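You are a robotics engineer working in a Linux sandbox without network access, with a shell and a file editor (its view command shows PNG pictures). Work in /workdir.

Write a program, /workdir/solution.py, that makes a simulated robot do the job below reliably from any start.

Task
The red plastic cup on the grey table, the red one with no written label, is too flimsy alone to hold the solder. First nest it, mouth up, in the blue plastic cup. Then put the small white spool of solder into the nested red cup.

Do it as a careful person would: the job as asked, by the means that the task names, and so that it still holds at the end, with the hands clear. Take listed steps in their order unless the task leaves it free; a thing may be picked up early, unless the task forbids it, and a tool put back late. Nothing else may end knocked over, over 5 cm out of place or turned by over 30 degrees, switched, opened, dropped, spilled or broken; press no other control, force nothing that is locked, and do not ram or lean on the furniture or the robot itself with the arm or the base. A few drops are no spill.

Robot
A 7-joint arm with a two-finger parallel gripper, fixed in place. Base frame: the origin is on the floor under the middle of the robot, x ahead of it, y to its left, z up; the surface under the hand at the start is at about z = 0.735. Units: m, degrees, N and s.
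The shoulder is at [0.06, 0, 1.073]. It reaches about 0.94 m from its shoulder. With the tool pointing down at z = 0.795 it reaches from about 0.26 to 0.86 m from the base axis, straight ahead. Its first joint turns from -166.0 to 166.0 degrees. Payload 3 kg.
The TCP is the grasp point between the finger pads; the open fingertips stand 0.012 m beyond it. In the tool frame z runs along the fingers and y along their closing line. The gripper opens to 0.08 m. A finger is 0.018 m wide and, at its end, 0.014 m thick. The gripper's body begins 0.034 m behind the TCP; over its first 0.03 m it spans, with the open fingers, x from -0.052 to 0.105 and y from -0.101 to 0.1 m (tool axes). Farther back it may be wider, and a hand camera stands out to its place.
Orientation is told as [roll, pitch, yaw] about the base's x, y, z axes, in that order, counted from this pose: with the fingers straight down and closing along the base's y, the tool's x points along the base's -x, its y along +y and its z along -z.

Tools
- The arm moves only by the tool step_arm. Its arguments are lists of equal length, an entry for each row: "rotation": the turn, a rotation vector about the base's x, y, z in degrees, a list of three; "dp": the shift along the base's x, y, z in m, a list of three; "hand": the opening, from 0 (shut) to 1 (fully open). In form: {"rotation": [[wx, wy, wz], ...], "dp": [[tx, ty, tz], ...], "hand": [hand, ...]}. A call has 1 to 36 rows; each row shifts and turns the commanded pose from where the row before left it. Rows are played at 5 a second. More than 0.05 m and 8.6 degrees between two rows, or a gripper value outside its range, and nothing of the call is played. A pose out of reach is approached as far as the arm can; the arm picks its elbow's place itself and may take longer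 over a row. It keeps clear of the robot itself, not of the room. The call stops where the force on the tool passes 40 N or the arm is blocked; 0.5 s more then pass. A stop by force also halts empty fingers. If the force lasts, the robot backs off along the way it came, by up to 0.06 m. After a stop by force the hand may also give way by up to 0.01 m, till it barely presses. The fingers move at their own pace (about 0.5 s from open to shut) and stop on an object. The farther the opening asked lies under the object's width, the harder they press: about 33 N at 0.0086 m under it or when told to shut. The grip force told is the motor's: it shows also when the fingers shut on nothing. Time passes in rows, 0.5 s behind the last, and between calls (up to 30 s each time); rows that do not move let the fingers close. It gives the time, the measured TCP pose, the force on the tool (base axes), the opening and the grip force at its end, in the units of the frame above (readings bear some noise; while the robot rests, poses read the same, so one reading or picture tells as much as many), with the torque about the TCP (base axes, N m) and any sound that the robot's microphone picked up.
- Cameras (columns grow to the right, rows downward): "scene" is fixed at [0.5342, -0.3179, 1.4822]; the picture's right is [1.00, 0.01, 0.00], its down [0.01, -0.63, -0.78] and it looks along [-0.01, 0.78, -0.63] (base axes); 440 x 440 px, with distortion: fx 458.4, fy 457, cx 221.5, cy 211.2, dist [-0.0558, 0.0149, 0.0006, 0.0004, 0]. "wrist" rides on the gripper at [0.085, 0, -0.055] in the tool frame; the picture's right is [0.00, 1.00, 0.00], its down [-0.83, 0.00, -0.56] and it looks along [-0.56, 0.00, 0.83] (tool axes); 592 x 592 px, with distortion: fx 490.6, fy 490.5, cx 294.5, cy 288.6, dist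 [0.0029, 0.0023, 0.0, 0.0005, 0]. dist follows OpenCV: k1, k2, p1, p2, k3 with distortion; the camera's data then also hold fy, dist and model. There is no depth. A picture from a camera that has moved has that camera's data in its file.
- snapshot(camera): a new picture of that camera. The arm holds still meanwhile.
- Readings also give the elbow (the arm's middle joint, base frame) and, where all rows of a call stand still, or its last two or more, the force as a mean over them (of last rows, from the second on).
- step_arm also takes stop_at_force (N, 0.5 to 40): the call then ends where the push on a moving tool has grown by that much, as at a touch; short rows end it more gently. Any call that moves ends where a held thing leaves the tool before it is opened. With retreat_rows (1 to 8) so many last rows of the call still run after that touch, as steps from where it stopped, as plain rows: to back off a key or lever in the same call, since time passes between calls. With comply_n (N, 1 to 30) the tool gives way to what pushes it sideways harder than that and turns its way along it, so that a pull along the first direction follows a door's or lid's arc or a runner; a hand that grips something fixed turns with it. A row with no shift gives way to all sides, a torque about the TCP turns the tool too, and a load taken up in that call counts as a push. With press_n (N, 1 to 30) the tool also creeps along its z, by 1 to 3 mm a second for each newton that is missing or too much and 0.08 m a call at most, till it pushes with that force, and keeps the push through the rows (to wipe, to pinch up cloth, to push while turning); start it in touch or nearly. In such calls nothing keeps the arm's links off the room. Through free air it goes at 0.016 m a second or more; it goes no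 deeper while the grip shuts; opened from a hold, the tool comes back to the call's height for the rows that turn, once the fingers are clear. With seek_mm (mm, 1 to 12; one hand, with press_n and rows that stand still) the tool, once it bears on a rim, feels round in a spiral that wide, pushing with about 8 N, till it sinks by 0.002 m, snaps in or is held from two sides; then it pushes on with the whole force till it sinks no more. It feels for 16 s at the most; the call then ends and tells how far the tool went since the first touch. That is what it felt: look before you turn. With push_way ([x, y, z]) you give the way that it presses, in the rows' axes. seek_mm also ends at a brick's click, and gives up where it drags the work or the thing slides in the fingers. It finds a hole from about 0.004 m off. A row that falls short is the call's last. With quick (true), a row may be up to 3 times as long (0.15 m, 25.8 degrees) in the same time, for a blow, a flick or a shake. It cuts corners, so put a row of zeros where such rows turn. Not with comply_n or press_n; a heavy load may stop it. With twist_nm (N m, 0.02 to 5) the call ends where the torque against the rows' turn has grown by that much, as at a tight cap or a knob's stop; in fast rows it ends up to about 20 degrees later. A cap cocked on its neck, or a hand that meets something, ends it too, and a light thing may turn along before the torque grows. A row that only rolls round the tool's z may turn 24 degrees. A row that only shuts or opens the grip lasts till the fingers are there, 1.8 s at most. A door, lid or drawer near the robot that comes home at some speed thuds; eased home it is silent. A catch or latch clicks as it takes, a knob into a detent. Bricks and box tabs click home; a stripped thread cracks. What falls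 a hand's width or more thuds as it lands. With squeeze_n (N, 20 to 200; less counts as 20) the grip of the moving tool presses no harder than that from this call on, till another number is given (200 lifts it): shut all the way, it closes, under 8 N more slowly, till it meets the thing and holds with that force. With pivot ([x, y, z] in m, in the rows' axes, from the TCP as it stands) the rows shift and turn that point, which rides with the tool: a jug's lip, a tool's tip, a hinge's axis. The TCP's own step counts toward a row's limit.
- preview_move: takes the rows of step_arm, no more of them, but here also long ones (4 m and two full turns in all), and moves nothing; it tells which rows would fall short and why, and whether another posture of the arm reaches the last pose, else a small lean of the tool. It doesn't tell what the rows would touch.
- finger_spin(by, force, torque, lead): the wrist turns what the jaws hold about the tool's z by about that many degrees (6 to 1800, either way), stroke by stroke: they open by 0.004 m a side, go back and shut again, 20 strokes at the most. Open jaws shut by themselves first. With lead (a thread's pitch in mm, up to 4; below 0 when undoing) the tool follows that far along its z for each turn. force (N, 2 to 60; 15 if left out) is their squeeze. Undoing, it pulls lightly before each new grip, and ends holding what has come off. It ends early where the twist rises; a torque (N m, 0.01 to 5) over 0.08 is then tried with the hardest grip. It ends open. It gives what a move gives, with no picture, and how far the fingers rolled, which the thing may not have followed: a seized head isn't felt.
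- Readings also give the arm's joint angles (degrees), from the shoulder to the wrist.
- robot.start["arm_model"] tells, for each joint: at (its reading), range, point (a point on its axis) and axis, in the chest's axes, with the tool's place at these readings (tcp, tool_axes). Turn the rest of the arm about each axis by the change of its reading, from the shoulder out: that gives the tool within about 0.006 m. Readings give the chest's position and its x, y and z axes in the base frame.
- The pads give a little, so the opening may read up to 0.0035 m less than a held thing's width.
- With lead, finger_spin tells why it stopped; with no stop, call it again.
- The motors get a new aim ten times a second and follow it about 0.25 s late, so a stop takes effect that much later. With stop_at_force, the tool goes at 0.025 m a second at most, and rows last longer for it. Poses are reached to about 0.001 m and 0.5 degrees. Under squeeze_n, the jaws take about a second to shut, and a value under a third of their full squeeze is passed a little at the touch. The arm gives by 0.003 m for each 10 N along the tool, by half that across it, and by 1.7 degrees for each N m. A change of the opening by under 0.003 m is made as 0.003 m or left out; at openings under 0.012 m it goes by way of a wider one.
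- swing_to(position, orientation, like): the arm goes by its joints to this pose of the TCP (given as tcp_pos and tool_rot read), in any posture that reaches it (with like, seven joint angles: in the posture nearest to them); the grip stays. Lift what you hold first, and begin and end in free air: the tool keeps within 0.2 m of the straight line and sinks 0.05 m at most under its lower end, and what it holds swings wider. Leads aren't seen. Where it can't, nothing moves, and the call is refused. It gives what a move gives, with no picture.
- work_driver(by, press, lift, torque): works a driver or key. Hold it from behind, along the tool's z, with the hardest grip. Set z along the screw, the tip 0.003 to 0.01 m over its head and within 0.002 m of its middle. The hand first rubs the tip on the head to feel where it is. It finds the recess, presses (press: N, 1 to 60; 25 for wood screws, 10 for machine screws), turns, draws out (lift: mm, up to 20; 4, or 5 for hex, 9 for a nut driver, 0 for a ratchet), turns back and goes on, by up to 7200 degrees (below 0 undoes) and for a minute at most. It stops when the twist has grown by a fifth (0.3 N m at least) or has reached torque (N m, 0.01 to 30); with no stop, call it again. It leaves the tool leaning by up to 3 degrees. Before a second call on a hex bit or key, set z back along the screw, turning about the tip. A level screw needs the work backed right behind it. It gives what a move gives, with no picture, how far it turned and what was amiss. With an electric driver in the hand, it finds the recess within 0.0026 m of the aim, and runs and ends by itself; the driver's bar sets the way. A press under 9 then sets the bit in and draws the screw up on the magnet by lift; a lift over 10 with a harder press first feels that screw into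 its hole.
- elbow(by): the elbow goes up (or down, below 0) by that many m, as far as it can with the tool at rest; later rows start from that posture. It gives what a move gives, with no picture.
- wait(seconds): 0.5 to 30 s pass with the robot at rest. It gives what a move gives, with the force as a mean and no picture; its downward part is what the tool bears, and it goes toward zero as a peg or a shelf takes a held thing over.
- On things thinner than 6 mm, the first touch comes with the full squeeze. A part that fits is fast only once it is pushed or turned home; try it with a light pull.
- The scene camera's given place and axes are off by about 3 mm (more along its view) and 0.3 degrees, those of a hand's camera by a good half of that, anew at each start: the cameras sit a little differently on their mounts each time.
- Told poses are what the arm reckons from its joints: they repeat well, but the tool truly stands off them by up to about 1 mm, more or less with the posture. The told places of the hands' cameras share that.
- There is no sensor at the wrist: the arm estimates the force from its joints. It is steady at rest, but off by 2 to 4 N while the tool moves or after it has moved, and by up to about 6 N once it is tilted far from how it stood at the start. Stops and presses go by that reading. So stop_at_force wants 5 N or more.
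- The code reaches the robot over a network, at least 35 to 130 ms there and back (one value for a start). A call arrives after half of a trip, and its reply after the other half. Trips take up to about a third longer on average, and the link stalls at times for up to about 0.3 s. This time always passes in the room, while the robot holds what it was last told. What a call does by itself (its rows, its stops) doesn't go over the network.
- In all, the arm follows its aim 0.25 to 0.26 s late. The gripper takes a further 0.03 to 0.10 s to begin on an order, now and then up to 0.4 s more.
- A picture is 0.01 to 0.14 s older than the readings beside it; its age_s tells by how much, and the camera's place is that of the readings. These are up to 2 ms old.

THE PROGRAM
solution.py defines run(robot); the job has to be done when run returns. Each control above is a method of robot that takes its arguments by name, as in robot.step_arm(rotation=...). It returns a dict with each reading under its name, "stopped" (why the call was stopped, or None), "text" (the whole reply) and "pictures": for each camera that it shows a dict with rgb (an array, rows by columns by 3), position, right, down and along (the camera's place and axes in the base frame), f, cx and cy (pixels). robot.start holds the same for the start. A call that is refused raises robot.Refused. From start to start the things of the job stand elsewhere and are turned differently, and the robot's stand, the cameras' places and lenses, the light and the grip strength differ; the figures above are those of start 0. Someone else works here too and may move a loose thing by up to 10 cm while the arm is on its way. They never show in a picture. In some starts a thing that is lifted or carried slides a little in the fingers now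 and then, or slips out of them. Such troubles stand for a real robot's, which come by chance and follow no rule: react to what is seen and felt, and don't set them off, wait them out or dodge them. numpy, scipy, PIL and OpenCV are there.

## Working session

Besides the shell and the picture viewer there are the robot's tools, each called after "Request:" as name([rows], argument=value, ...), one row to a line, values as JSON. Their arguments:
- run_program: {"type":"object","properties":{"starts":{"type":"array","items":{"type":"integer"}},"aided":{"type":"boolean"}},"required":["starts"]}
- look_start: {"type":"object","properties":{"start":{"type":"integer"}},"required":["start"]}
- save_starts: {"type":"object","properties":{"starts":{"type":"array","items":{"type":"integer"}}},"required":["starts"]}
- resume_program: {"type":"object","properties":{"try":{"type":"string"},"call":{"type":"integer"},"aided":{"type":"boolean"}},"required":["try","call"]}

Start 0 reads:
time_s: 0.0
tcp_pos: [0.383, 0.3829, 1.1596]
tool_rot: [0.0, 0.0, 0.0]
force: [0.0, 0.0, 0.0]
wrist_torque: [0.0, 0.0, 0.0]
width: 0.08
grip_force: 0.1
joint angles: [48.5, -10.8, 1.3, 117.7, 0.2, 73.2, 49.7]
elbow: [0.0728, 0.017, 1.3991]
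chest position: [-0.0001, 0.0, 1.0729]
chest axes: [[1.0, 0.0, 0.0], [0.0, 1.0, 0.0], [0.0, 0.0, 1.0]]
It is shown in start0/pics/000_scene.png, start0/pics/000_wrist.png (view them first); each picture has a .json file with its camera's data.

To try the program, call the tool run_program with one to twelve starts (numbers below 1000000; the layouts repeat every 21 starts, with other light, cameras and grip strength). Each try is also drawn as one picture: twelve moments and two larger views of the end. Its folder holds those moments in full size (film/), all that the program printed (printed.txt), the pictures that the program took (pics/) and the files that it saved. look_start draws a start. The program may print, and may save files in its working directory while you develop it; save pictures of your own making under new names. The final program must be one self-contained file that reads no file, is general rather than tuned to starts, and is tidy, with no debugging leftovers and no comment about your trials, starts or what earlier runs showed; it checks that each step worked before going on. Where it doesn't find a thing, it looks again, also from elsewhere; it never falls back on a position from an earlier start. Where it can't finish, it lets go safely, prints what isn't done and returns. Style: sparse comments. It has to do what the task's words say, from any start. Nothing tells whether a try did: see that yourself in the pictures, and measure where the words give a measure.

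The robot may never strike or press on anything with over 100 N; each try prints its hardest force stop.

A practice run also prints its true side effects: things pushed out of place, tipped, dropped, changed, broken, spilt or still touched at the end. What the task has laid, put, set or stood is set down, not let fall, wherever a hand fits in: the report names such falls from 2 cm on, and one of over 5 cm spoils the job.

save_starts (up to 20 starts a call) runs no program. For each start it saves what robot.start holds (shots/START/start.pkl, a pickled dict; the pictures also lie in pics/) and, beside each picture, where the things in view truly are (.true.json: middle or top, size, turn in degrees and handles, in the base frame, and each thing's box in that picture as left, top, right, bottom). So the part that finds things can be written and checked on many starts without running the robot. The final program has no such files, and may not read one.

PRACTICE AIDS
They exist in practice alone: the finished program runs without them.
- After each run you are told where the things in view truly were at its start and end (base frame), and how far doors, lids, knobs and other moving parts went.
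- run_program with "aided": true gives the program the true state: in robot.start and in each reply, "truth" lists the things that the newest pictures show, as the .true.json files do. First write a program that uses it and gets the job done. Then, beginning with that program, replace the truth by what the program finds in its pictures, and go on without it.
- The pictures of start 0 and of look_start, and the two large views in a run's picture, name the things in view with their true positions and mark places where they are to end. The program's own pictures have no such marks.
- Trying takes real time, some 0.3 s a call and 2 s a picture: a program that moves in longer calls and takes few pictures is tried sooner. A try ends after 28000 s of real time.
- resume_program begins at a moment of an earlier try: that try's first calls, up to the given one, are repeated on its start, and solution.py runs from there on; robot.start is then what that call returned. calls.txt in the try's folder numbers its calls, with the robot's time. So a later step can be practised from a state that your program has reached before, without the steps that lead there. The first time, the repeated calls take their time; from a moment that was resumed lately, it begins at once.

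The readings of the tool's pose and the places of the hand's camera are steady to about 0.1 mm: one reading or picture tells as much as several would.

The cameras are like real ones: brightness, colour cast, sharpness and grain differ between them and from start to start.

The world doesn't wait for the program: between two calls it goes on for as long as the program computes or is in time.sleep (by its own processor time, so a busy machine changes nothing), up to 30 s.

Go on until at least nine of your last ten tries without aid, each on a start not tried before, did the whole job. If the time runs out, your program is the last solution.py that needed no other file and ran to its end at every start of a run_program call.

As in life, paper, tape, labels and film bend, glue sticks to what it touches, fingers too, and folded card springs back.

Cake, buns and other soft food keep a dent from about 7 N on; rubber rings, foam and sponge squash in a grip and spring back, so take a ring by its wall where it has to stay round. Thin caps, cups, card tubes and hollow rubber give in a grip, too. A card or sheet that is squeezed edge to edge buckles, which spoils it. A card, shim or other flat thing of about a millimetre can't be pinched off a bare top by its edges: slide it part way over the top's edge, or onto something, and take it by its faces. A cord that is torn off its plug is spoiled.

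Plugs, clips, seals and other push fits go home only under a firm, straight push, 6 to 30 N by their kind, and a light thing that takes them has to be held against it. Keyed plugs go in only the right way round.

```bash
cd /workdir; ls -laR . | head -50; cat start0/pics/*.json; nproc; python3 -c "import cv2, scipy, numpy; print(cv2.__version__, scipy.__version__, numpy.__version__)"; pip list 2>/dev/null
```

```text
.:
total 16
drwxr-xr-x  4 agent agent 4096 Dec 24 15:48 .
drwxr-xr-x 22 root  root  4096 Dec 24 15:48 ..
drwxr-xr-x  2 agent agent 4096 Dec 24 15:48 pics
drwxr-xr-x  3 agent agent 4096 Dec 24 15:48 start0

./pics:
total 8
drwxr-xr-x 2 agent agent 4096 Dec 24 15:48 .
drwxr-xr-x 4 agent agent 4096 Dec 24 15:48 ..

./start0:
total 12
drwxr-xr-x 3 agent agent 4096 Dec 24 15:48 .
drwxr-xr-x 4 agent agent 4096 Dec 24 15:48 ..
drwxr-xr-x 2 agent agent 4096 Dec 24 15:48 pics

./start0/pics:
total 724
drwxr-xr-x 2 agent agent   4096 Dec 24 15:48 .
drwxr-xr-x 3 agent agent   4096 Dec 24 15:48 ..
-rw-r--r-- 1 agent agent    272 Jan  1  1970 000_scene.json
-rw-r--r-- 1 agent agent 309734 Jan  1  1970 000_scene.png
-rw-r--r-- 1 agent agent    267 Jan  1  1970 000_wrist.json
-rw-r--r-- 1 agent agent 412473 Jan  1  1970 000_wrist.png
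{"position": [0.5342, -0.3179, 1.4822], "right": [1.0, 0.0085, 0.0], "down": [0.0053, -0.6271, -0.779], "along": [-0.0066, 0.7789, -0.6271], "f": 458.4, "cx": 221.5, "cy": 211.2, "fy": 457.0, "dist": [-0.0558, 0.0149, 0.0006, 0.0004, 0], "model": "radial", "age_s": 0.061}{"position": [0.2985, 0.3834, 1.2134], "right": [-0.0016, 1.0, -0.0], "down": [0.8267, 0.0014, 0.5627], "along": [0.5627, 0.0008, -0.8267], "f": 490.6, "cx": 294.5, "cy": 288.6, "fy": 490.5, "dist": [0.0029, 0.0023, 0.0, 0.0005, 0], "model": "radial", "age_s": 0.014}2
4.12.0 1.16.1 2.3.5
```

View /workdir/start0/pics/000_scene.png

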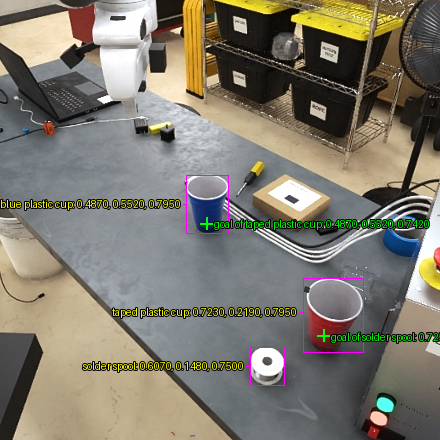

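View /workdir/start0/pics/000_wrist.png

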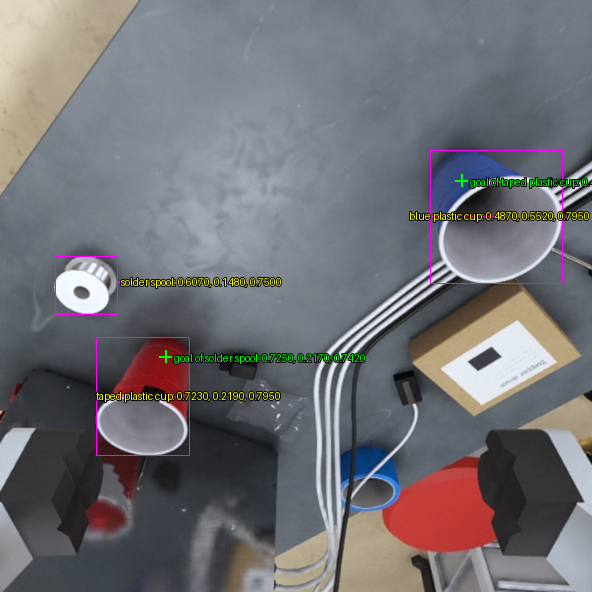

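Request:
save_starts(starts=[0,1,2,3,4,5,6,7,8,9,10,11,12,13,14,15,16,17,18,19])

```text
shots/0: start.pkl, pics/000_scene.true.json, pics/000_wrist.true.json
shots/1: start.pkl, pics/000_scene.true.json, pics/000_wrist.true.json
shots/2: start.pkl, pics/000_scene.true.json, pics/000_wrist.true.json
shots/3: start.pkl, pics/000_scene.true.json, pics/000_wrist.true.json
shots/4: start.pkl, pics/000_scene.true.json, pics/000_wrist.true.json
shots/5: start.pkl, pics/000_scene.true.json, pics/000_wrist.true.json
shots/6: start.pkl, pics/000_scene.true.json, pics/000_wrist.true.json
shots/7: start.pkl, pics/000_scene.true.json, pics/000_wrist.true.json
shots/8: start.pkl, pics/000_scene.true.json, pics/000_wrist.true.json
shots/9: start.pkl, pics/000_scene.true.json, pics/000_wrist.true.json
shots/10: start.pkl, pics/000_scene.true.json, pics/000_wrist.true.json
shots/11: start.pkl, pics/000_scene.true.json, pics/000_wrist.true.json
shots/12: start.pkl, pics/000_scene.true.json, pics/000_wrist.true.json
shots/13: start.pkl, pics/000_scene.true.json, pics/000_wrist.true.json
shots/14: start.pkl, pics/000_scene.true.json, pics/000_wrist.true.json
shots/15: start.pkl, pics/000_scene.true.json, pics/000_wrist.true.json
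shots/16: start.pkl, pics/000_scene.true.json, pics/000_wrist.true.json
shots/17: start.pkl, pics/000_scene.true.json, pics/000_wrist.true.json
shots/18: start.pkl, pics/000_scene.true.json, pics/000_wrist.true.json
shots/19: start.pkl, pics/000_scene.true.json, pics/000_wrist.true.json
```

```bash
cd /workdir; ls -R shots | head -30; cat shots/0/pics/*.true.json
```

```text
shots:
0
1
10
11
12
13
14
15
16
17
18
19
2
3
4
5
6
7
8
9

shots/0:
pics
start.pkl

shots/0/pics:
000_scene.json
000_scene.png
000_scene.true.json
{"time_s": 0.0, "things": [{"name": "taped plastic cup", "centre": [0.723, 0.219, 0.795], "size": [0.104, 0.097, 0.12], "yaw": -45.0, "tilt": 0, "foot_top_z": [0.735, 0.855], "box": [303, 278, 363, 352]}, {"name": "blue plastic cup", "centre": [0.487, 0.552, 0.795], "size": [0.099, 0.097, 0.12], "yaw": 138.0, "tilt": 0, "foot_top_z": [0.735, 0.855], "box": [186, 175, 228, 233]}, {"name": "solder spool", "centre": [0.607, 0.148, 0.75], "size": [0.058, 0.058, 0.031], "yaw": -15.0, "tilt": 0, "foot_top_z": [0.735, 0.766], "box": [250, 347, 284, 385]}]}{"time_s": 0.0, "things": [{"name": "taped plastic cup", "centre": [0.723, 0.219, 0.795], "size": [0.104, 0.097, 0.12], "yaw": -45.0, "tilt": 0, "foot_top_z": [0.735, 0.855], "box": [96, 337, 189, 455]}, {"name": "blue plastic cup", "centre": [0.487, 0.552, 0.795], "size": [0.099, 0.097, 0.12], "yaw": 138.0, "tilt": 0, "foot_top_z": [0.735, 0.855], "box": [430, 150, 562, 283]}, {"name": "solder spool", "centre": [0.607, 0.148, 0.75], "size": [0.058, 0.058, 0.031], "yaw": -15.0, "tilt": 0, "foot_top_z": [0.735, 0.766], "box": [55, 256, 117, 314]}]}
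```

Request:
save_starts(starts=[20,21,22,23,24,25,26,27,28,29,30,31,32,33,34,35,36,37,38,39])

```text
shots/20: start.pkl, pics/000_scene.true.json, pics/000_wrist.true.json
shots/21: start.pkl, pics/000_scene.true.json, pics/000_wrist.true.json
shots/22: start.pkl, pics/000_scene.true.json, pics/000_wrist.true.json
shots/23: start.pkl, pics/000_scene.true.json, pics/000_wrist.true.json
shots/24: start.pkl, pics/000_scene.true.json, pics/000_wrist.true.json
shots/25: start.pkl, pics/000_scene.true.json, pics/000_wrist.true.json
shots/26: start.pkl, pics/000_scene.true.json, pics/000_wrist.true.json
shots/27: start.pkl, pics/000_scene.true.json, pics/000_wrist.true.json
shots/28: start.pkl, pics/000_scene.true.json, pics/000_wrist.true.json
shots/29: start.pkl, pics/000_scene.true.json, pics/000_wrist.true.json
shots/30: start.pkl, pics/000_scene.true.json, pics/000_wrist.true.json
shots/31: start.pkl, pics/000_scene.true.json, pics/000_wrist.true.json
shots/32: start.pkl, pics/000_scene.true.json, pics/000_wrist.true.json
shots/33: start.pkl, pics/000_scene.true.json, pics/000_wrist.true.json
shots/34: start.pkl, pics/000_scene.true.json, pics/000_wrist.true.json
shots/35: start.pkl, pics/000_scene.true.json, pics/000_wrist.true.json
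shots/36: start.pkl, pics/000_scene.true.json, pics/000_wrist.true.json
shots/37: start.pkl, pics/000_scene.true.json, pics/000_wrist.true.json
shots/38: start.pkl, pics/000_scene.true.json, pics/000_wrist.true.json
shots/39: start.pkl, pics/000_scene.true.json, pics/000_wrist.true.json
```

```bash
cd /workdir; cat > ov.py <<'E'
import pickle, json, numpy as np, cv2
for s in range(40):
    st=pickle.load(open(f'shots/{s}/start.pkl','rb'))
    if s==0:
        print({k:v for k,v in st.items() if k!='pictures'})
        print({k:{a:b for a,b in v.items() if a!='rgb'} for k,v in st['pictures'].items()})
    t=json.load(open(f'shots/{s}/pics/000_scene.true.json'))
    w=json.load(open(f'shots/{s}/pics/000_wrist.true.json'))
    print(s, st['tcp_pos'], st['tool_rot'], st['pictures']['scene']['position'], [x['name'][:4] for x in w['things']])
    for x in t['things']: print('    ',x['name'],x['centre'],x['size'],x['yaw'],x['tilt'],x['foot_top_z'])
for k in range(4):
  for cam in ['scene','wrist']:
    ims=[]
    for s in range(k*6,k*6+6):
        st=pickle.load(open(f'shots/{s}/start.pkl','rb'))
        im=cv2.resize(st['pictures'][cam]['rgb'][:,:,::-1].copy(),(592,592),interpolation=cv2.INTER_CUBIC)
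        cv2.putText(im,str(s),(5,25),0,1,(0,255,0),2)
        ims.append(im)
    cv2.imwrite(f'pics/ov_{cam}{k}.png',np.vstack([np.hstack(ims[:3]),np.hstack(ims[3:])]))
E
python3 ov.py
```

```text
{'stopped': None, 'text': 'time_s: 0.0\ntcp_pos: [0.383, 0.3829, 1.1596]\ntool_rot: [0.0, 0.0, 0.0]\nforce: [0.0, 0.0, 0.0]\nwrist_torque: [0.0, 0.0, 0.0]\nwidth: 0.08\ngrip_force: 0.1\njoint angles: [48.5, -10.8, 1.3, 117.7, 0.2, 73.2, 49.7]\nelbow: [0.0728, 0.017, 1.3991]\nchest position: [-0.0001, 0.0, 1.0729]\nchest axes: [[1.0, 0.0, 0.0], [0.0, 1.0, 0.0], [0.0, 0.0, 1.0]]', 'time_s': 0.0, 'tcp_pos': [0.383, 0.3829, 1.1596], 'tool_rot': [0.0, 0.0, 0.0], 'force': [0.0, 0.0, 0.0], 'wrist_torque': [0.0, 0.0, 0.0], 'width': 0.08, 'grip_force': 0.1, 'joint angles': [48.5, -10.8, 1.3, 117.7, 0.2, 73.2, 49.7], 'elbow': [0.0728, 0.017, 1.3991], 'chest position': [-0.0001, 0.0, 1.0729], 'chest axes': [[1.0, 0.0, 0.0], [0.0, 1.0, 0.0], [0.0, 0.0, 1.0]], 'arm_model': {'at': [48.51, -10.85, 1.26, 117.69, 0.24, 73.16, 49.68], 'range': [[-164.0, 164.0], [-99.0, 99.0], [-164.0, 164.0], [6.0, 174.0], [-164.0, 164.0], [-33.0, 179.0], [-209.0, 119.0]], 'point': [[0.06, 0.0, 0.0], [0.06, 0.0, 0.0], [0.0206, -0.0445, 0.3104], [0.0729, 0.0173, 0.3259], [0.326, 0.3159, 0.2935], [0.326, 0.3159, 0.2935], [0.3829, 0.383, 0.1865]], 'axis': [[0.0, 0.0, 1.0], [-0.749, 0.6625, 0.0], [-0.1247, -0.141, 0.9821], [-0.7631, 0.6463, -0.0041], [0.6194, 0.7296, -0.2899], [-0.7623, 0.6472, -0.0001], [-0.0001, -0.0002, -1.0]], 'slides': [False, False, False, False, False, False, False], 'tcp': [0.3829, 0.383, 0.0865], 'tool_axes': [[-1.0, 0.0002, 0.0001], [0.0002, 1.0, -0.0002], [-0.0001, -0.0002, -1.0]]}}
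{'scene': {'position': array([ 0.5342, -0.3179,  1.4822]), 'right': array([1.    , 0.0085, 0.    ]), 'down': array([ 0.0053, -0.6271, -0.779 ]), 'along': array([-0.0066,  0.7789, -0.6271]), 'f': 458.4, 'cx': 221.5, 'cy': 211.2, 'fy': 457.0, 'dist': array([-0.0558,  0.0149,  0.0006,  0.0004,  0.    ]), 'model': 'radial', 'age_s': 0.061}, 'wrist': {'position': array([0.2985, 0.3834, 1.2134]), 'right': array([-0.0016,  1.    , -0.    ]), 'down': array([0.8267, 0.0014, 0.5627]), 'along': array([ 5.627e-01,  8.000e-04, -8.267e-01]), 'f': 490.6, 'cx': 294.5, 'cy': 288.6, 'fy': 490.5, 'dist': array([0.0029, 0.0023, 0.    , 0.0005, 0.    ]), 'model': 'radial', 'age_s': 0.014}}
0 [0.383, 0.3829, 1.1596] [0.0, 0.0, 0.0] [ 0.5342 -0.3179  1.4822] ['tape', 'blue', 'sold']
     taped plastic cup [0.723, 0.219, 0.795] [0.104, 0.097, 0.12] -45.0 0 [0.735, 0.855]
     blue plastic cup [0.487, 0.552, 0.795] [0.099, 0.097, 0.12] 138.0 0 [0.735, 0.855]
     solder spool [0.607, 0.148, 0.75] [0.058, 0.058, 0.031] -15.0 0 [0.735, 0.766]
1 [-0.1146, 0.3564, 1.0709] [0.1, 0.0, 0.0] [0.2162 1.1535 1.4099] ['tape', 'blue', 'sold']
     taped plastic cup [0.306, 0.666, 0.795] [0.104, 0.097, 0.12] 0.0 0 [0.735, 0.855]
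     blue plastic cup [0.054, 0.579, 0.795] [0.099, 0.097, 0.12] -115.0 0 [0.735, 0.855]
     solder spool [0.181, 0.586, 0.75] [0.058, 0.058, 0.031] 49.0 0 [0.735, 0.766]
2 [0.4236, 0.2961, 1.1071] [0.0, 0.0, 0.0] [0.0079 0.9501 1.5107] ['tape', 'blue', 'sold', 'emer', 'enab', 'cabi']
     taped plastic cup [0.356, 0.616, 0.795] [0.104, 0.097, 0.12] 0.0 0 [0.735, 0.855]
     blue plastic cup [0.116, 0.49, 0.795] [0.099, 0.097, 0.12] -21.0 0 [0.735, 0.855]
     solder spool [0.373, 0.42, 0.75] [0.058, 0.058, 0.031] 159.0 0 [0.735, 0.766]Traceback (most recent call last):
  File "/workdir/ov.py", line 10, in <module>
    for x in t['things']: print('    ',x['name'],x['centre'],x['size'],x['yaw'],x['tilt'],x['foot_top_z'])
                                                             ~^^^^^^^^
KeyError: 'size'
```

```bash
cd /workdir; cat shots/2/pics/*.true.json; echo; sed -i "s/print('    ',x\['name'\].*/print('    ',{k:v for k,v in x.items() if k!='box'}.values())/" ov.py; python3 ov.py | tail -n +3 | sed 's/dict_values//'
```

```text
{"time_s": 0.0, "things": [{"name": "taped plastic cup", "centre": [0.356, 0.616, 0.795], "size": [0.104, 0.097, 0.12], "yaw": 0.0, "tilt": 0, "foot_top_z": [0.735, 0.855], "box": [80, 289, 142, 363]}, {"name": "blue plastic cup", "centre": [0.116, 0.49, 0.795], "size": [0.099, 0.097, 0.12], "yaw": -21.0, "tilt": 0, "foot_top_z": [0.735, 0.855], "box": [239, 278, 295, 350]}, {"name": "solder spool", "centre": [0.373, 0.42, 0.75], "size": [0.058, 0.058, 0.031], "yaw": 159.0, "tilt": 0, "foot_top_z": [0.735, 0.766], "box": [146, 252, 175, 282]}, {"name": "emergency stop button", "centre": [0.512, 0.575, 1.09], "handles": [[0.512, 0.575, 1.092]], "moves": "slides", "axis": [0.0, 0.0, -1.0], "now": 0.0, "shut_open": [0.0, 0.008], "box": [-4,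 160, 24, 181]}, {"name": "enable button", "centre": [0.526, 0.505, 0.853], "handles": [[0.527, 0.501, 0.853]], "moves": "slides", "axis": [-0.29, 0.96, 0.0], "now": -0.0, "shut_open": [0.0, 0.004]}, {"name": "cabinet mains switch", "centre": [0.527, 0.509, 0.762], "handles": [[0.528, 0.506, 0.763]], "moves": "turns", "axis": [-0.96, -0.29, 0.0], "pivot": [0.526, 0.511, 0.762], "now": 10.0, "shut_open": [-10.0, 10.0]}]}{"time_s": 0.0, "things": [{"name": "taped plastic cup", "centre": [0.356, 0.616, 0.795], "size": [0.104, 0.097, 0.12], "yaw": 0.0, "tilt": 0, "foot_top_z": [0.735, 0.855]}, {"name": "blue plastic cup", "centre": [0.116, 0.49, 0.795], "size": [0.099, 0.097, 0.12], "yaw": -21.0, "tilt": 0, "foot_top_z": [0.735, 0.855]}, {"name": "solder spool", "centre": [0.373, 0.42, 0.75], "size": [0.058, 0.058, 0.031], "yaw": 159.0, "tilt": 0, "foot_top_z": [0.735, 0.766], "box": [419, -18, 512, 59]}, {"name": "emergency stop button", "centre": [0.512, 0.575, 1.09], "handles": [[0.512, 0.575, 1.092]], "moves": "slides", "axis": [0.0, 0.0, -1.0], "now": 0.0, "shut_open": [0.0, 0.008]}, {"name": "enable button", "centre": [0.526, 0.505, 0.853], "handles": [[0.527, 0.501, 0.853]], "moves": "slides", "axis": [-0.29, 0.96, 0.0], "now": -0.0, "shut_open": [0.0, 0.004], "box": [565, 247, 591, 279]}, {"name": "cabinet mains switch", "centre": [0.527, 0.509, 0.762], "handles": [[0.528, 0.506, 0.763]], "moves": "turns", "axis": [-0.96, -0.29, 0.0], "pivot": [0.526, 0.511, 0.762], "now": 10.0, "shut_open": [-10.0, 10.0], "box": [524, 199, 542, 223]}]}
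0 [0.383, 0.3829, 1.1596] [0.0, 0.0, 0.0] [ 0.5342 -0.3179  1.4822] ['tape', 'blue', 'sold']
     (['taped plastic cup', [0.723, 0.219, 0.795], [0.104, 0.097, 0.12], -45.0, 0, [0.735, 0.855]])
     (['blue plastic cup', [0.487, 0.552, 0.795], [0.099, 0.097, 0.12], 138.0, 0, [0.735, 0.855]])
     (['solder spool', [0.607, 0.148, 0.75], [0.058, 0.058, 0.031], -15.0, 0, [0.735, 0.766]])
1 [-0.1146, 0.3564, 1.0709] [0.1, 0.0, 0.0] [0.2162 1.1535 1.4099] ['tape', 'blue', 'sold']
     (['taped plastic cup', [0.306, 0.666, 0.795], [0.104, 0.097, 0.12], 0.0, 0, [0.735, 0.855]])
     (['blue plastic cup', [0.054, 0.579, 0.795], [0.099, 0.097, 0.12], -115.0, 0, [0.735, 0.855]])
     (['solder spool', [0.181, 0.586, 0.75], [0.058, 0.058, 0.031], 49.0, 0, [0.735, 0.766]])
2 [0.4236, 0.2961, 1.1071] [0.0, 0.0, 0.0] [0.0079 0.9501 1.5107] ['tape', 'blue', 'sold', 'emer', 'enab', 'cabi']
     (['taped plastic cup', [0.356, 0.616, 0.795], [0.104, 0.097, 0.12], 0.0, 0, [0.735, 0.855]])
     (['blue plastic cup', [0.116, 0.49, 0.795], [0.099, 0.097, 0.12], -21.0, 0, [0.735, 0.855]])
     (['solder spool', [0.373, 0.42, 0.75], [0.058, 0.058, 0.031], 159.0, 0, [0.735, 0.766]])
     (['emergency stop button', [0.512, 0.575, 1.09], [[0.512, 0.575, 1.092]], 'slides', [0.0, 0.0, -1.0], 0.0, [0.0, 0.008]])
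     (['enable button', [0.526, 0.505, 0.853], [[0.527, 0.501, 0.853]], 'slides', [-0.29, 0.96, 0.0], -0.0, [0.0, 0.004]])
     (['cabinet mains switch', [0.527, 0.509, 0.762], [[0.528, 0.506, 0.763]], 'turns', [-0.96, -0.29, 0.0], [0.526, 0.511, 0.762], 10.0, [-10.0, 10.0]])
3 [-0.1226, 0.363, 1.1758] [0.0, 0.0, 0.0] [0.475  0.2203 1.6232] ['tape', 'blue', 'sold']
     (['taped plastic cup', [0.306, 0.666, 0.795], [0.104, 0.097, 0.12], 0.0, 0, [0.735, 0.855]])
     (['blue plastic cup', [0.014, 0.658, 0.795], [0.099, 0.097, 0.12], 27.0, 0, [0.735, 0.855]])
     (['solder spool', [0.183, 0.543, 0.75], [0.058, 0.058, 0.031], -124.0, 0, [0.735, 0.766]])
4 [0.2587, 0.4519, 1.1552] [0.0, 0.0, 0.0] [-0.0651  0.7733  1.5693] ['tape', 'blue', 'sold', 'emer', 'enab', 'driv']
     (['taped plastic cup', [0.306, 0.616, 0.795], [0.104, 0.097, 0.12], 0.0, 0, [0.735, 0.855]])
     (['blue plastic cup', [0.218, 0.461, 0.795], [0.099, 0.097, 0.12], -9.0, 0, [0.735, 0.855]])
     (['solder spool', [0.428, 0.43, 0.75], [0.058, 0.058, 0.031], -86.0, 0, [0.735, 0.766]])
     (['emergency stop button', [0.462, 0.575, 1.09], [[0.462, 0.575, 1.092]], 'slides', [0.0, 0.0, -1.0], 0.0, [0.0, 0.008]])
     (['enable button', [0.476, 0.505, 0.853], [[0.477, 0.501, 0.853]], 'slides', [-0.29, 0.96, 0.0], -0.0, [0.0, 0.004]])
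     (['drive cabinet', [0.487, 0.707, 0.905], [0.215, 0.388, 0.34], 17.0, 0, [0.735, 1.075]])
5 [0.1822, 0.3873, 1.1346] [0.0, 0.0, -0.1] [-0.2575  0.7687  1.5193] ['tape', 'blue', 'sold', 'emer', 'enab']
     (['taped plastic cup', [0.306, 0.666, 0.795], [0.104, 0.097, 0.12], 0.0, 0, [0.735, 0.855]])
     (['blue plastic cup', [0.162, 0.473, 0.795], [0.099, 0.097, 0.12], 94.0, 0, [0.735, 0.855]])
     (['solder spool', [0.343, 0.476, 0.75], [0.058, 0.058, 0.031], -76.0, 0, [0.735, 0.766]])
     (['emergency stop button', [0.462, 0.625, 1.09], [[0.462, 0.625, 1.092]], 'slides', [0.0, 0.0, -1.0], 0.0, [0.0, 0.008]])
     (['enable button', [0.476, 0.555, 0.853], [[0.477, 0.551, 0.853]], 'slides', [-0.29, 0.96, 0.0], -0.0, [0.0, 0.004]])
6 [0.3812, 0.2999, 1.126] [0.0, 0.0, -0.1] [ 0.8591 -0.0944  1.6353] ['tape', 'blue', 'sold', 'emer']
     (['taped plastic cup', [0.687, 0.254, 0.795], [0.104, 0.097, 0.12], -45.0, 0, [0.735, 0.855]])
     (['blue plastic cup', [0.351, 0.4, 0.795], [0.099, 0.097, 0.12], -146.0, 0, [0.735, 0.855]])
     (['solder spool', [0.637, 0.023, 0.75], [0.058, 0.058, 0.031], 11.0, 0, [0.735, 0.766]])
     (['emergency stop button', [0.768, 0.115, 1.09], [[0.768, 0.115, 1.092]], 'slides', [0.0, 0.0, -1.0], 0.0, [0.0, 0.008]])
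7 [0.3826, 0.1487, 1.1361] [0.0, 0.0, 0.0] [-0.3688  0.7354  1.9092] ['tape', 'blue', 'sold']
     (['taped plastic cup', [0.356, 0.666, 0.795], [0.104, 0.097, 0.12], 0.0, 0, [0.735, 0.855]])
     (['blue plastic cup', [0.095, 0.697, 0.795], [0.099, 0.097, 0.12], 1.0, 0, [0.735, 0.855]])
     (['solder spool', [0.575, 0.485, 0.75], [0.058, 0.058, 0.031], -176.0, 0, [0.735, 0.766]])
8 [0.3205, 0.459, 1.0816] [0.0, 0.0, 0.0] [ 0.3458 -0.2763  1.6182] ['tape', 'blue', 'sold']
     (['taped plastic cup', [0.652, 0.29, 0.795], [0.104, 0.097, 0.12], -45.0, 0, [0.735, 0.855]])
     (['blue plastic cup', [0.421, 0.4, 0.795], [0.099, 0.097, 0.12], 97.0, 0, [0.735, 0.855]])
     (['solder spool', [0.674, 0.012, 0.75], [0.058, 0.058, 0.031], 97.0, 0, [0.735, 0.766]])
9 [0.3976, 0.0395, 1.1194] [0.0, 0.1, 0.0] [0.9894 0.2025 1.4758] ['tape', 'blue', 'sold', 'emer', 'enab']
     (['taped plastic cup', [0.593, 0.356, 0.795], [0.104, 0.097, 0.12], 93.0, 0, [0.735, 0.855]])
     (['blue plastic cup', [0.335, 0.441, 0.795], [0.099, 0.097, 0.12], -134.0, 0, [0.735, 0.855]])
     (['solder spool', [0.5, 0.101, 0.75], [0.058, 0.058, 0.031], 58.0, 0, [0.735, 0.766]])
     (['emergency stop button', [0.768, 0.044, 1.09], [[0.768, 0.044, 1.092]], 'slides', [0.0, 0.0, -1.0], 0.0, [0.0, 0.008]])
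     (['enable button', [0.729, -0.015, 0.853], [[0.727, -0.019, 0.853]], 'slides', [0.47, 0.88, 0.0], -0.0, [0.0, 0.004]])
10 [0.3966, 0.1058, 1.0679] [0.0, 0.0, 0.0] [ 0.5497 -0.2407  1.5417] ['tape', 'blue', 'sold', 'emer', 'enab']
     (['taped plastic cup', [0.687, 0.254, 0.795], [0.104, 0.097, 0.12], -45.0, 0, [0.735, 0.855]])
     (['blue plastic cup', [0.443, 0.541, 0.795], [0.099, 0.097, 0.12], 89.0, 0, [0.735, 0.855]])
     (['solder spool', [0.548, 0.17, 0.75], [0.058, 0.058, 0.031], 54.0, 0, [0.735, 0.766]])
     (['emergency stop button', [0.768, 0.115, 1.09], [[0.768, 0.115, 1.092]], 'slides', [0.0, 0.0, -1.0], 0.0, [0.0, 0.008]])
     (['enable button', [0.729, 0.056, 0.853], [[0.727, 0.052, 0.853]], 'slides', [0.47, 0.88, 0.0], -0.0, [0.0, 0.004]])
11 [0.3089, 0.4668, 1.1122] [0.0, 0.0, 0.0] [-0.2934  0.6358  1.6421] ['tape', 'blue', 'sold', 'emer', 'enab', 'driv', 'cabi', 'inle']
     (['taped plastic cup', [0.356, 0.616, 0.795], [0.104, 0.097, 0.12], 0.0, 0, [0.735, 0.855]])
     (['blue plastic cup', [0.007, 0.408, 0.795], [0.099, 0.097, 0.12], -21.0, 0, [0.735, 0.855]])
     (['solder spool', [0.277, 0.485, 0.75], [0.058, 0.058, 0.031], 2.0, 0, [0.735, 0.766]])
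     (['emergency stop button', [0.512, 0.575, 1.09], [[0.512, 0.575, 1.092]], 'slides', [0.0, 0.0, -1.0], 0.0, [0.0, 0.008]])
     (['enable button', [0.526, 0.505, 0.853], [[0.527, 0.501, 0.853]], 'slides', [-0.29, 0.96, 0.0], -0.0, [0.0, 0.004]])
     (['drive cabinet', [0.537, 0.707, 0.905], [0.215, 0.388, 0.34], 17.0, 0, [0.735, 1.075]])
     (['cabinet mains switch', [0.527, 0.509, 0.762], [[0.528, 0.506, 0.763]], 'turns', [-0.96, -0.29, 0.0], [0.526, 0.511, 0.762], 10.0, [-10.0, 10.0]])
     (['inlet connector', [0.298, 0.689, 0.747], [0.024, 0.047, 0.024], 30.0, 0, [0.735, 0.759]])
12 [0.1881, 0.4605, 1.0778] [0.0, 0.0, 0.0] [ 0.7389 -0.0485  1.8413] ['tape', 'blue', 'sold', 'emer', 'enab', 'cabi']
     (['taped plastic cup', [0.306, 0.666, 0.795], [0.104, 0.097, 0.12], 0.0, 0, [0.735, 0.855]])
     (['blue plastic cup', [0.171, 0.522, 0.795], [0.099, 0.097, 0.12], -92.0, 0, [0.735, 0.855]])
     (['solder spool', [0.439, 0.462, 0.75], [0.058, 0.058, 0.031], 137.0, 0, [0.735, 0.766]])
     (['emergency stop button', [0.462, 0.625, 1.09], [[0.462, 0.625, 1.092]], 'slides', [0.0, 0.0, -1.0], 0.0, [0.0, 0.008]])
     (['enable button', [0.476, 0.555, 0.853], [[0.477, 0.551, 0.853]], 'slides', [-0.29, 0.96, 0.0], -0.0, [0.0, 0.004]])
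     (['cabinet mains switch', [0.477, 0.559, 0.762], [[0.478, 0.556, 0.763]], 'turns', [-0.96, -0.29, 0.0], [0.476, 0.561, 0.762], 10.0, [-10.0, 10.0]])
13 [0.193, 0.3952, 1.1361] [0.0, 0.0, 0.0] [-0.0836  0.9472  1.5413] ['tape', 'blue', 'sold', 'emer']
     (['taped plastic cup', [0.306, 0.716, 0.795], [0.104, 0.097, 0.12], 0.0, 0, [0.735, 0.855]])
     (['blue plastic cup', [0.047, 0.639, 0.795], [0.099, 0.097, 0.12], -121.0, 0, [0.735, 0.855]])
     (['solder spool', [0.41, 0.484, 0.75], [0.058, 0.058, 0.031], 88.0, 0, [0.735, 0.766]])
     (['emergency stop button', [0.462, 0.675, 1.09], [[0.462, 0.675, 1.092]], 'slides', [0.0, 0.0, -1.0], 0.0, [0.0, 0.008]])
14 [0.4833, -0.1513, 1.1105] [0.0, 0.0, 0.0] [0.4927 1.0822 1.8446] ['tape', 'blue', 'sold', 'emer', 'enab']
     (['taped plastic cup', [0.687, 0.255, 0.795], [0.104, 0.097, 0.12], -45.0, 0, [0.735, 0.855]])
     (['blue plastic cup', [0.269, 0.395, 0.795], [0.099, 0.097, 0.12], 166.0, 0, [0.735, 0.855]])
     (['solder spool', [0.483, 0.216, 0.75], [0.058, 0.058, 0.031], -87.0, 0, [0.735, 0.766]])
     (['emergency stop button', [0.768, 0.115, 1.09], [[0.768, 0.115, 1.092]], 'slides', [0.0, 0.0, -1.0], 0.0, [0.0, 0.008]])
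     (['enable button', [0.729, 0.056, 0.853], [[0.727, 0.052, 0.853]], 'slides', [0.47, 0.88, 0.0], -0.0, [0.0, 0.004]])
15 [0.4071, 0.3097, 1.1469] [0.0, 0.1, -0.3] [ 0.9936 -0.0084  1.63  ] ['tape', 'blue', 'sold', 'emer']
     (['taped plastic cup', [0.597, 0.426, 0.795], [0.104, 0.097, 0.12], -1.0, 0, [0.735, 0.855]])
     (['blue plastic cup', [0.307, 0.485, 0.795], [0.099, 0.097, 0.12], 40.0, 0, [0.735, 0.855]])
     (['solder spool', [0.67, 0.008, 0.75], [0.058, 0.058, 0.031], -38.0, 0, [0.735, 0.766]])
     (['emergency stop button', [0.768, 0.115, 1.09], [[0.768, 0.115, 1.092]], 'slides', [0.0, 0.0, -1.0], 0.0, [0.0, 0.008]])
16 [0.2713, 0.4897, 1.1294] [0.0, 0.0, 0.0] [0.513  0.8882 1.4631] ['tape', 'blue', 'sold']
     (['taped plastic cup', [0.613, 0.423, 0.795], [0.104, 0.097, 0.12], 53.0, 0, [0.735, 0.855]])
     (['blue plastic cup', [0.375, 0.499, 0.795], [0.099, 0.097, 0.12], -69.0, 0, [0.735, 0.855]])
     (['solder spool', [0.559, 0.123, 0.75], [0.058, 0.058, 0.031], 150.0, 0, [0.735, 0.766]])
17 [0.429, 0.2265, 1.0775] [0.1, 0.0, 0.0] [0.9975 0.6481 1.4274] ['tape', 'blue', 'sold']
     (['taped plastic cup', [0.723, 0.219, 0.795], [0.104, 0.097, 0.12], -45.0, 0, [0.735, 0.855]])
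     (['blue plastic cup', [0.463, 0.538, 0.795], [0.099, 0.097, 0.12], 33.0, 0, [0.735, 0.855]])
     (['solder spool', [0.501, 0.195, 0.75], [0.058, 0.058, 0.031], -65.0, 0, [0.735, 0.766]])
18 [0.4233, 0.2088, 1.0952] [0.1, 0.0, -0.1] [-0.2935  0.6547  1.6091] ['tape', 'blue', 'sold', 'emer']
     (['taped plastic cup', [0.356, 0.666, 0.795], [0.104, 0.097, 0.12], 0.0, 0, [0.735, 0.855]])
     (['blue plastic cup', [0.033, 0.517, 0.795], [0.099, 0.097, 0.12], -108.0, 0, [0.735, 0.855]])
     (['solder spool', [0.201, 0.466, 0.75], [0.058, 0.058, 0.031], -176.0, 0, [0.735, 0.766]])
     (['emergency stop button', [0.512, 0.625, 1.09], [[0.512, 0.625, 1.092]], 'slides', [0.0, 0.0, -1.0], 0.0, [0.0, 0.008]])
19 [-0.0217, 0.4908, 1.1337] [0.0, 0.0, 0.0] [0.6162 0.1232 1.5638] ['tape', 'blue', 'sold']
     (['taped plastic cup', [0.356, 0.616, 0.795], [0.104, 0.097, 0.12], 0.0, 0, [0.735, 0.855]])
     (['blue plastic cup', [0.143, 0.508, 0.795], [0.099, 0.097, 0.12], -17.0, 0, [0.735, 0.855]])
     (['solder spool', [0.397, 0.4, 0.75], [0.058, 0.058, 0.031], -142.0, 0, [0.735, 0.766]])
20 [0.2064, 0.3611, 1.0939] [0.0, 0.0, 0.1] [0.6887 0.8152 1.463 ] ['tape', 'blue', 'sold']
     (['taped plastic cup', [0.652, 0.29, 0.795], [0.104, 0.097, 0.12], -45.0, 0, [0.735, 0.855]])
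     (['blue plastic cup', [0.394, 0.455, 0.795], [0.099, 0.097, 0.12], 139.0, 0, [0.735, 0.855]])
     (['solder spool', [0.629, 0.052, 0.75], [0.058, 0.058, 0.031], 100.0, 0, [0.735, 0.766]])
21 [0.4643, 0.1239, 1.164] [0.0, 0.0, 0.0] [0.6935 0.6938 1.6158] ['tape', 'blue', 'sold', 'emer', 'enab']
     (['taped plastic cup', [0.723, 0.219, 0.795], [0.104, 0.097, 0.12], -45.0, 0, [0.735, 0.855]])
     (['blue plastic cup', [0.487, 0.552, 0.795], [0.099, 0.097, 0.12], 138.0, 0, [0.735, 0.855]])
     (['solder spool', [0.607, 0.148, 0.75], [0.058, 0.058, 0.031], -15.0, 0, [0.735, 0.766]])
     (['emergency stop button', [0.804, 0.079, 1.09], [[0.804, 0.079, 1.092]], 'slides', [0.0, 0.0, -1.0], 0.0, [0.0, 0.008]])
     (['enable button', [0.764, 0.021, 0.853], [[0.762, 0.017, 0.853]], 'slides', [0.47, 0.88, 0.0], -0.0, [0.0, 0.004]])
22 [0.3579, 0.2753, 1.1655] [0.0, 0.1, 0.0] [-0.3117  0.5652  1.6065] ['tape', 'blue', 'sold', 'emer', 'enab']
     (['taped plastic cup', [0.306, 0.666, 0.795], [0.104, 0.097, 0.12], 0.0, 0, [0.735, 0.855]])
     (['blue plastic cup', [0.054, 0.579, 0.795], [0.099, 0.097, 0.12], -115.0, 0, [0.735, 0.855]])
     (['solder spool', [0.181, 0.586, 0.75], [0.058, 0.058, 0.031], 49.0, 0, [0.735, 0.766]])
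     (['emergency stop button', [0.462, 0.625, 1.09], [[0.462, 0.625, 1.092]], 'slides', [0.0, 0.0, -1.0], 0.0, [0.0, 0.008]])
     (['enable button', [0.476, 0.555, 0.853], [[0.477, 0.551, 0.853]], 'slides', [-0.29, 0.96, 0.0], -0.0, [0.0, 0.004]])
23 [0.445, 0.2061, 1.0908] [0.0, 0.0, 0.0] [-0.0911  0.9543  1.4783] ['tape', 'blue', 'sold', 'emer']
     (['taped plastic cup', [0.356, 0.616, 0.795], [0.104, 0.097, 0.12], 0.0, 0, [0.735, 0.855]])
     (['blue plastic cup', [0.116, 0.49, 0.795], [0.099, 0.097, 0.12], -21.0, 0, [0.735, 0.855]])
     (['solder spool', [0.373, 0.42, 0.75], [0.058, 0.058, 0.031], 159.0, 0, [0.735, 0.766]])
     (['emergency stop button', [0.512, 0.575, 1.09], [[0.512, 0.575, 1.092]], 'slides', [0.0, 0.0, -1.0], 0.0, [0.0, 0.008]])
24 [0.0793, 0.5266, 1.1437] [0.0, 0.0, 0.0] [0.2723 1.1515 1.3639] ['tape', 'blue', 'sold']
     (['taped plastic cup', [0.306, 0.666, 0.795], [0.104, 0.097, 0.12], 0.0, 0, [0.735, 0.855]])
     (['blue plastic cup', [0.014, 0.658, 0.795], [0.099, 0.097, 0.12], 27.0, 0, [0.735, 0.855]])
     (['solder spool', [0.183, 0.543, 0.75], [0.058, 0.058, 0.031], -124.0, 0, [0.735, 0.766]])
25 [0.2541, 0.4988, 1.1708] [0.0, 0.0, 0.0] [-0.2149  0.5355  1.5507] ['tape', 'blue', 'sold', 'emer', 'enab', 'driv']
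     (['taped plastic cup', [0.306, 0.616, 0.795], [0.104, 0.097, 0.12], 0.0, 0, [0.735, 0.855]])
     (['blue plastic cup', [0.218, 0.461, 0.795], [0.099, 0.097, 0.12], -9.0, 0, [0.735, 0.855]])
     (['solder spool', [0.428, 0.43, 0.75], [0.058, 0.058, 0.031], -86.0, 0, [0.735, 0.766]])
     (['emergency stop button', [0.462, 0.575, 1.09], [[0.462, 0.575, 1.092]], 'slides', [0.0, 0.0, -1.0], 0.0, [0.0, 0.008]])
     (['enable button', [0.476, 0.505, 0.853], [[0.477, 0.501, 0.853]], 'slides', [-0.29, 0.96, 0.0], -0.0, [0.0, 0.004]])
     (['drive cabinet', [0.487, 0.707, 0.905], [0.215, 0.388, 0.34], 17.0, 0, [0.735, 1.075]])
26 [-0.1016, 0.4743, 1.1158] [0.1, 0.0, 0.0] [-0.0559  1.0778  1.4484] ['tape', 'blue', 'sold']
     (['taped plastic cup', [0.306, 0.666, 0.795], [0.104, 0.097, 0.12], 0.0, 0, [0.735, 0.855]])
     (['blue plastic cup', [0.162, 0.473, 0.795], [0.099, 0.097, 0.12], 94.0, 0, [0.735, 0.855]])
     (['solder spool', [0.343, 0.476, 0.75], [0.058, 0.058, 0.031], -76.0, 0, [0.735, 0.766]])
27 [0.3674, 0.4147, 1.0683] [0.0, 0.0, 0.0] [0.9046 0.0172 1.6488] ['tape', 'blue', 'sold', 'moto', 'moto', 'moto', 'moto']
     (['taped plastic cup', [0.687, 0.254, 0.795], [0.104, 0.097, 0.12], -45.0, 0, [0.735, 0.855]])
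     (['blue plastic cup', [0.351, 0.4, 0.795], [0.099, 0.097, 0.12], -146.0, 0, [0.735, 0.855]])
     (['solder spool', [0.637, 0.023, 0.75], [0.058, 0.058, 0.031], 11.0, 0, [0.735, 0.766]])
     (['motor cable', [0.681, 0.52, 0.785], [[0.92, 0.419, 0.895], [0.429, 0.717, 0.743], [0.429, 0.717, 0.743], [0.913, 0.394, 0.895]], 0.895])
     (['motor cable', [0.687, 0.528, 0.791], [[0.92, 0.419, 0.915], [0.436, 0.725, 0.743], [0.436, 0.725, 0.743], [0.913, 0.394, 0.915]], 0.915])
     (['motor cable', [0.694, 0.535, 0.798], [[0.92, 0.419, 0.935], [0.444, 0.733, 0.743], [0.444, 0.733, 0.743], [0.913, 0.394, 0.935]], 0.935])
     (['motor cable', [0.704, 0.541, 0.813], [[0.92, 0.419, 0.989], [0.452, 0.74, 0.743], [0.452, 0.74, 0.743], [0.913, 0.394, 0.99]], 0.991])
28 [0.4239, 0.1248, 1.082] [0.0, 0.0, 0.0] [-0.2023  0.4223  1.6513] ['tape', 'blue', 'sold']
     (['taped plastic cup', [0.356, 0.666, 0.795], [0.104, 0.097, 0.12], 0.0, 0, [0.735, 0.855]])
     (['blue plastic cup', [0.095, 0.697, 0.795], [0.099, 0.097, 0.12], 1.0, 0, [0.735, 0.855]])
     (['solder spool', [0.575, 0.485, 0.75], [0.058, 0.058, 0.031], -176.0, 0, [0.735, 0.766]])
29 [0.4186, -0.169, 1.0974] [0.0, 0.0, 0.0] [0.4993 1.0502 1.7269] ['tape', 'blue', 'sold', 'emer']
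     (['taped plastic cup', [0.652, 0.29, 0.795], [0.104, 0.097, 0.12], -45.0, 0, [0.735, 0.855]])
     (['blue plastic cup', [0.421, 0.4, 0.795], [0.099, 0.097, 0.12], 97.0, 0, [0.735, 0.855]])
     (['solder spool', [0.674, 0.012, 0.75], [0.058, 0.058, 0.031], 97.0, 0, [0.735, 0.766]])
     (['emergency stop button', [0.733, 0.15, 1.09], [[0.733, 0.15, 1.092]], 'slides', [0.0, 0.0, -1.0], 0.0, [0.0, 0.008]])
30 [0.138, 0.4754, 1.1692] [0.0, 0.0, 0.0] [ 0.7507 -0.1453  1.5213] ['tape', 'blue', 'sold']
     (['taped plastic cup', [0.593, 0.356, 0.795], [0.104, 0.097, 0.12], 93.0, 0, [0.735, 0.855]])
     (['blue plastic cup', [0.335, 0.441, 0.795], [0.099, 0.097, 0.12], -134.0, 0, [0.735, 0.855]])
     (['solder spool', [0.5, 0.101, 0.75], [0.058, 0.058, 0.031], 58.0, 0, [0.735, 0.766]])
31 [0.3723, 0.3105, 1.0793] [-0.2, 0.0, 0.1] [0.9338 0.7093 1.4178] ['tape', 'blue', 'sold']
     (['taped plastic cup', [0.687, 0.254, 0.795], [0.104, 0.097, 0.12], -45.0, 0, [0.735, 0.855]])
     (['blue plastic cup', [0.443, 0.541, 0.795], [0.099, 0.097, 0.12], 89.0, 0, [0.735, 0.855]])
     (['solder spool', [0.548, 0.17, 0.75], [0.058, 0.058, 0.031], 54.0, 0, [0.735, 0.766]])
32 [0.336, 0.3884, 1.1541] [0.0, 0.0, 0.0] [0.1269 1.1084 1.4481] ['tape', 'blue', 'sold', 'enab']
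     (['taped plastic cup', [0.356, 0.616, 0.795], [0.104, 0.097, 0.12], 0.0, 0, [0.735, 0.855]])
     (['blue plastic cup', [0.007, 0.408, 0.795], [0.099, 0.097, 0.12], -21.0, 0, [0.735, 0.855]])
     (['solder spool', [0.277, 0.485, 0.75], [0.058, 0.058, 0.031], 2.0, 0, [0.735, 0.766]])
     (['enable button', [0.526, 0.505, 0.853], [[0.527, 0.501, 0.853]], 'slides', [-0.29, 0.96, 0.0], -0.0, [0.0, 0.004]])
33 [0.0868, 0.5377, 1.1176] [0.0, 0.0, 0.0] [-0.2293  1.1912  1.6821] ['tape', 'blue', 'sold', 'emer']
     (['taped plastic cup', [0.306, 0.666, 0.795], [0.104, 0.097, 0.12], 0.0, 0, [0.735, 0.855]])
     (['blue plastic cup', [0.171, 0.522, 0.795], [0.099, 0.097, 0.12], -92.0, 0, [0.735, 0.855]])
     (['solder spool', [0.439, 0.462, 0.75], [0.058, 0.058, 0.031], 137.0, 0, [0.735, 0.766]])
     (['emergency stop button', [0.462, 0.625, 1.09], [[0.462, 0.625, 1.092]], 'slides', [0.0, 0.0, -1.0], 0.0, [0.0, 0.008]])
34 [-0.0462, 0.4827, 1.1443] [0.0, 0.0, 0.0] [0.7036 0.3473 1.5284] ['tape', 'blue', 'sold']
     (['taped plastic cup', [0.306, 0.716, 0.795], [0.104, 0.097, 0.12], 0.0, 0, [0.735, 0.855]])
     (['blue plastic cup', [0.047, 0.639, 0.795], [0.099, 0.097, 0.12], -121.0, 0, [0.735, 0.855]])
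     (['solder spool', [0.41, 0.484, 0.75], [0.058, 0.058, 0.031], 88.0, 0, [0.735, 0.766]])
35 [0.5121, 0.0517, 1.1071] [-0.1, 0.1, 0.1] [0.7963 0.8133 1.4705] ['tape', 'blue', 'sold', 'emer', 'enab', 'cabi', 'driv']
     (['taped plastic cup', [0.687, 0.254, 0.795], [0.104, 0.097, 0.12], -45.0, 0, [0.735, 0.855]])
     (['blue plastic cup', [0.269, 0.395, 0.795], [0.099, 0.097, 0.12], 166.0, 0, [0.735, 0.855]])
     (['solder spool', [0.483, 0.216, 0.75], [0.058, 0.058, 0.031], -87.0, 0, [0.735, 0.766]])
     (['emergency stop button', [0.768, 0.115, 1.09], [[0.768, 0.115, 1.092]], 'slides', [0.0, 0.0, -1.0], 0.0, [0.0, 0.008]])
     (['enable button', [0.729, 0.056, 0.853], [[0.727, 0.052, 0.853]], 'slides', [0.47, 0.88, 0.0], -0.0, [0.0, 0.004]])
     (['cabinet mains switch', [0.733, 0.059, 0.762], [[0.731, 0.056, 0.763]], 'turns', [-0.88, 0.47, 0.0], [0.733, 0.06, 0.762], 10.0, [-10.0, 10.0]])
     (['drive cabinet', [0.88, 0.191, 0.905], [0.215, 0.388, 0.34], -28.0, 0, [0.735, 1.075]])
36 [0.3527, 0.1352, 1.1097] [0.0, 0.1, 0.0] [0.9894 0.0453 1.652 ] ['tape', 'blue', 'sold', 'emer']
     (['taped plastic cup', [0.597, 0.426, 0.795], [0.104, 0.097, 0.12], -1.0, 0, [0.735, 0.855]])
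     (['blue plastic cup', [0.307, 0.485, 0.795], [0.099, 0.097, 0.12], 40.0, 0, [0.735, 0.855]])
     (['solder spool', [0.67, 0.008, 0.75], [0.058, 0.058, 0.031], -38.0, 0, [0.735, 0.766]])
     (['emergency stop button', [0.768, 0.115, 1.09], [[0.768, 0.115, 1.092]], 'slides', [0.0, 0.0, -1.0], 0.0, [0.0, 0.008]])
37 [0.0808, 0.4109, 1.1388] [0.0, -0.1, 0.1] [0.5556 0.8322 1.5978] ['tape', 'blue', 'sold']
     (['taped plastic cup', [0.613, 0.423, 0.795], [0.104, 0.097, 0.12], 53.0, 0, [0.735, 0.855]])
     (['blue plastic cup', [0.375, 0.499, 0.795], [0.099, 0.097, 0.12], -69.0, 0, [0.735, 0.855]])
     (['solder spool', [0.559, 0.123, 0.75], [0.058, 0.058, 0.031], 150.0, 0, [0.735, 0.766]])
38 [0.3831, -0.0429, 1.1726] [0.0, 0.0, 0.1] [1.0091 0.614  1.4559] ['tape', 'blue', 'sold']
     (['taped plastic cup', [0.723, 0.219, 0.795], [0.104, 0.097, 0.12], -45.0, 0, [0.735, 0.855]])
     (['blue plastic cup', [0.463, 0.538, 0.795], [0.099, 0.097, 0.12], 33.0, 0, [0.735, 0.855]])
     (['solder spool', [0.501, 0.195, 0.75], [0.058, 0.058, 0.031], -65.0, 0, [0.735, 0.766]])
39 [-0.1789, 0.4511, 1.143] [0.0, 0.0, -0.1] [0.7096 0.5069 1.5689] ['tape', 'blue', 'sold']
     (['taped plastic cup', [0.356, 0.666, 0.795], [0.104, 0.097, 0.12], 0.0, 0, [0.735, 0.855]])
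     (['blue plastic cup', [0.033, 0.517, 0.795], [0.099, 0.097, 0.12], -108.0, 0, [0.735, 0.855]])
     (['solder spool', [0.201, 0.466, 0.75], [0.058, 0.058, 0.031], -176.0, 0, [0.735, 0.766]])
```

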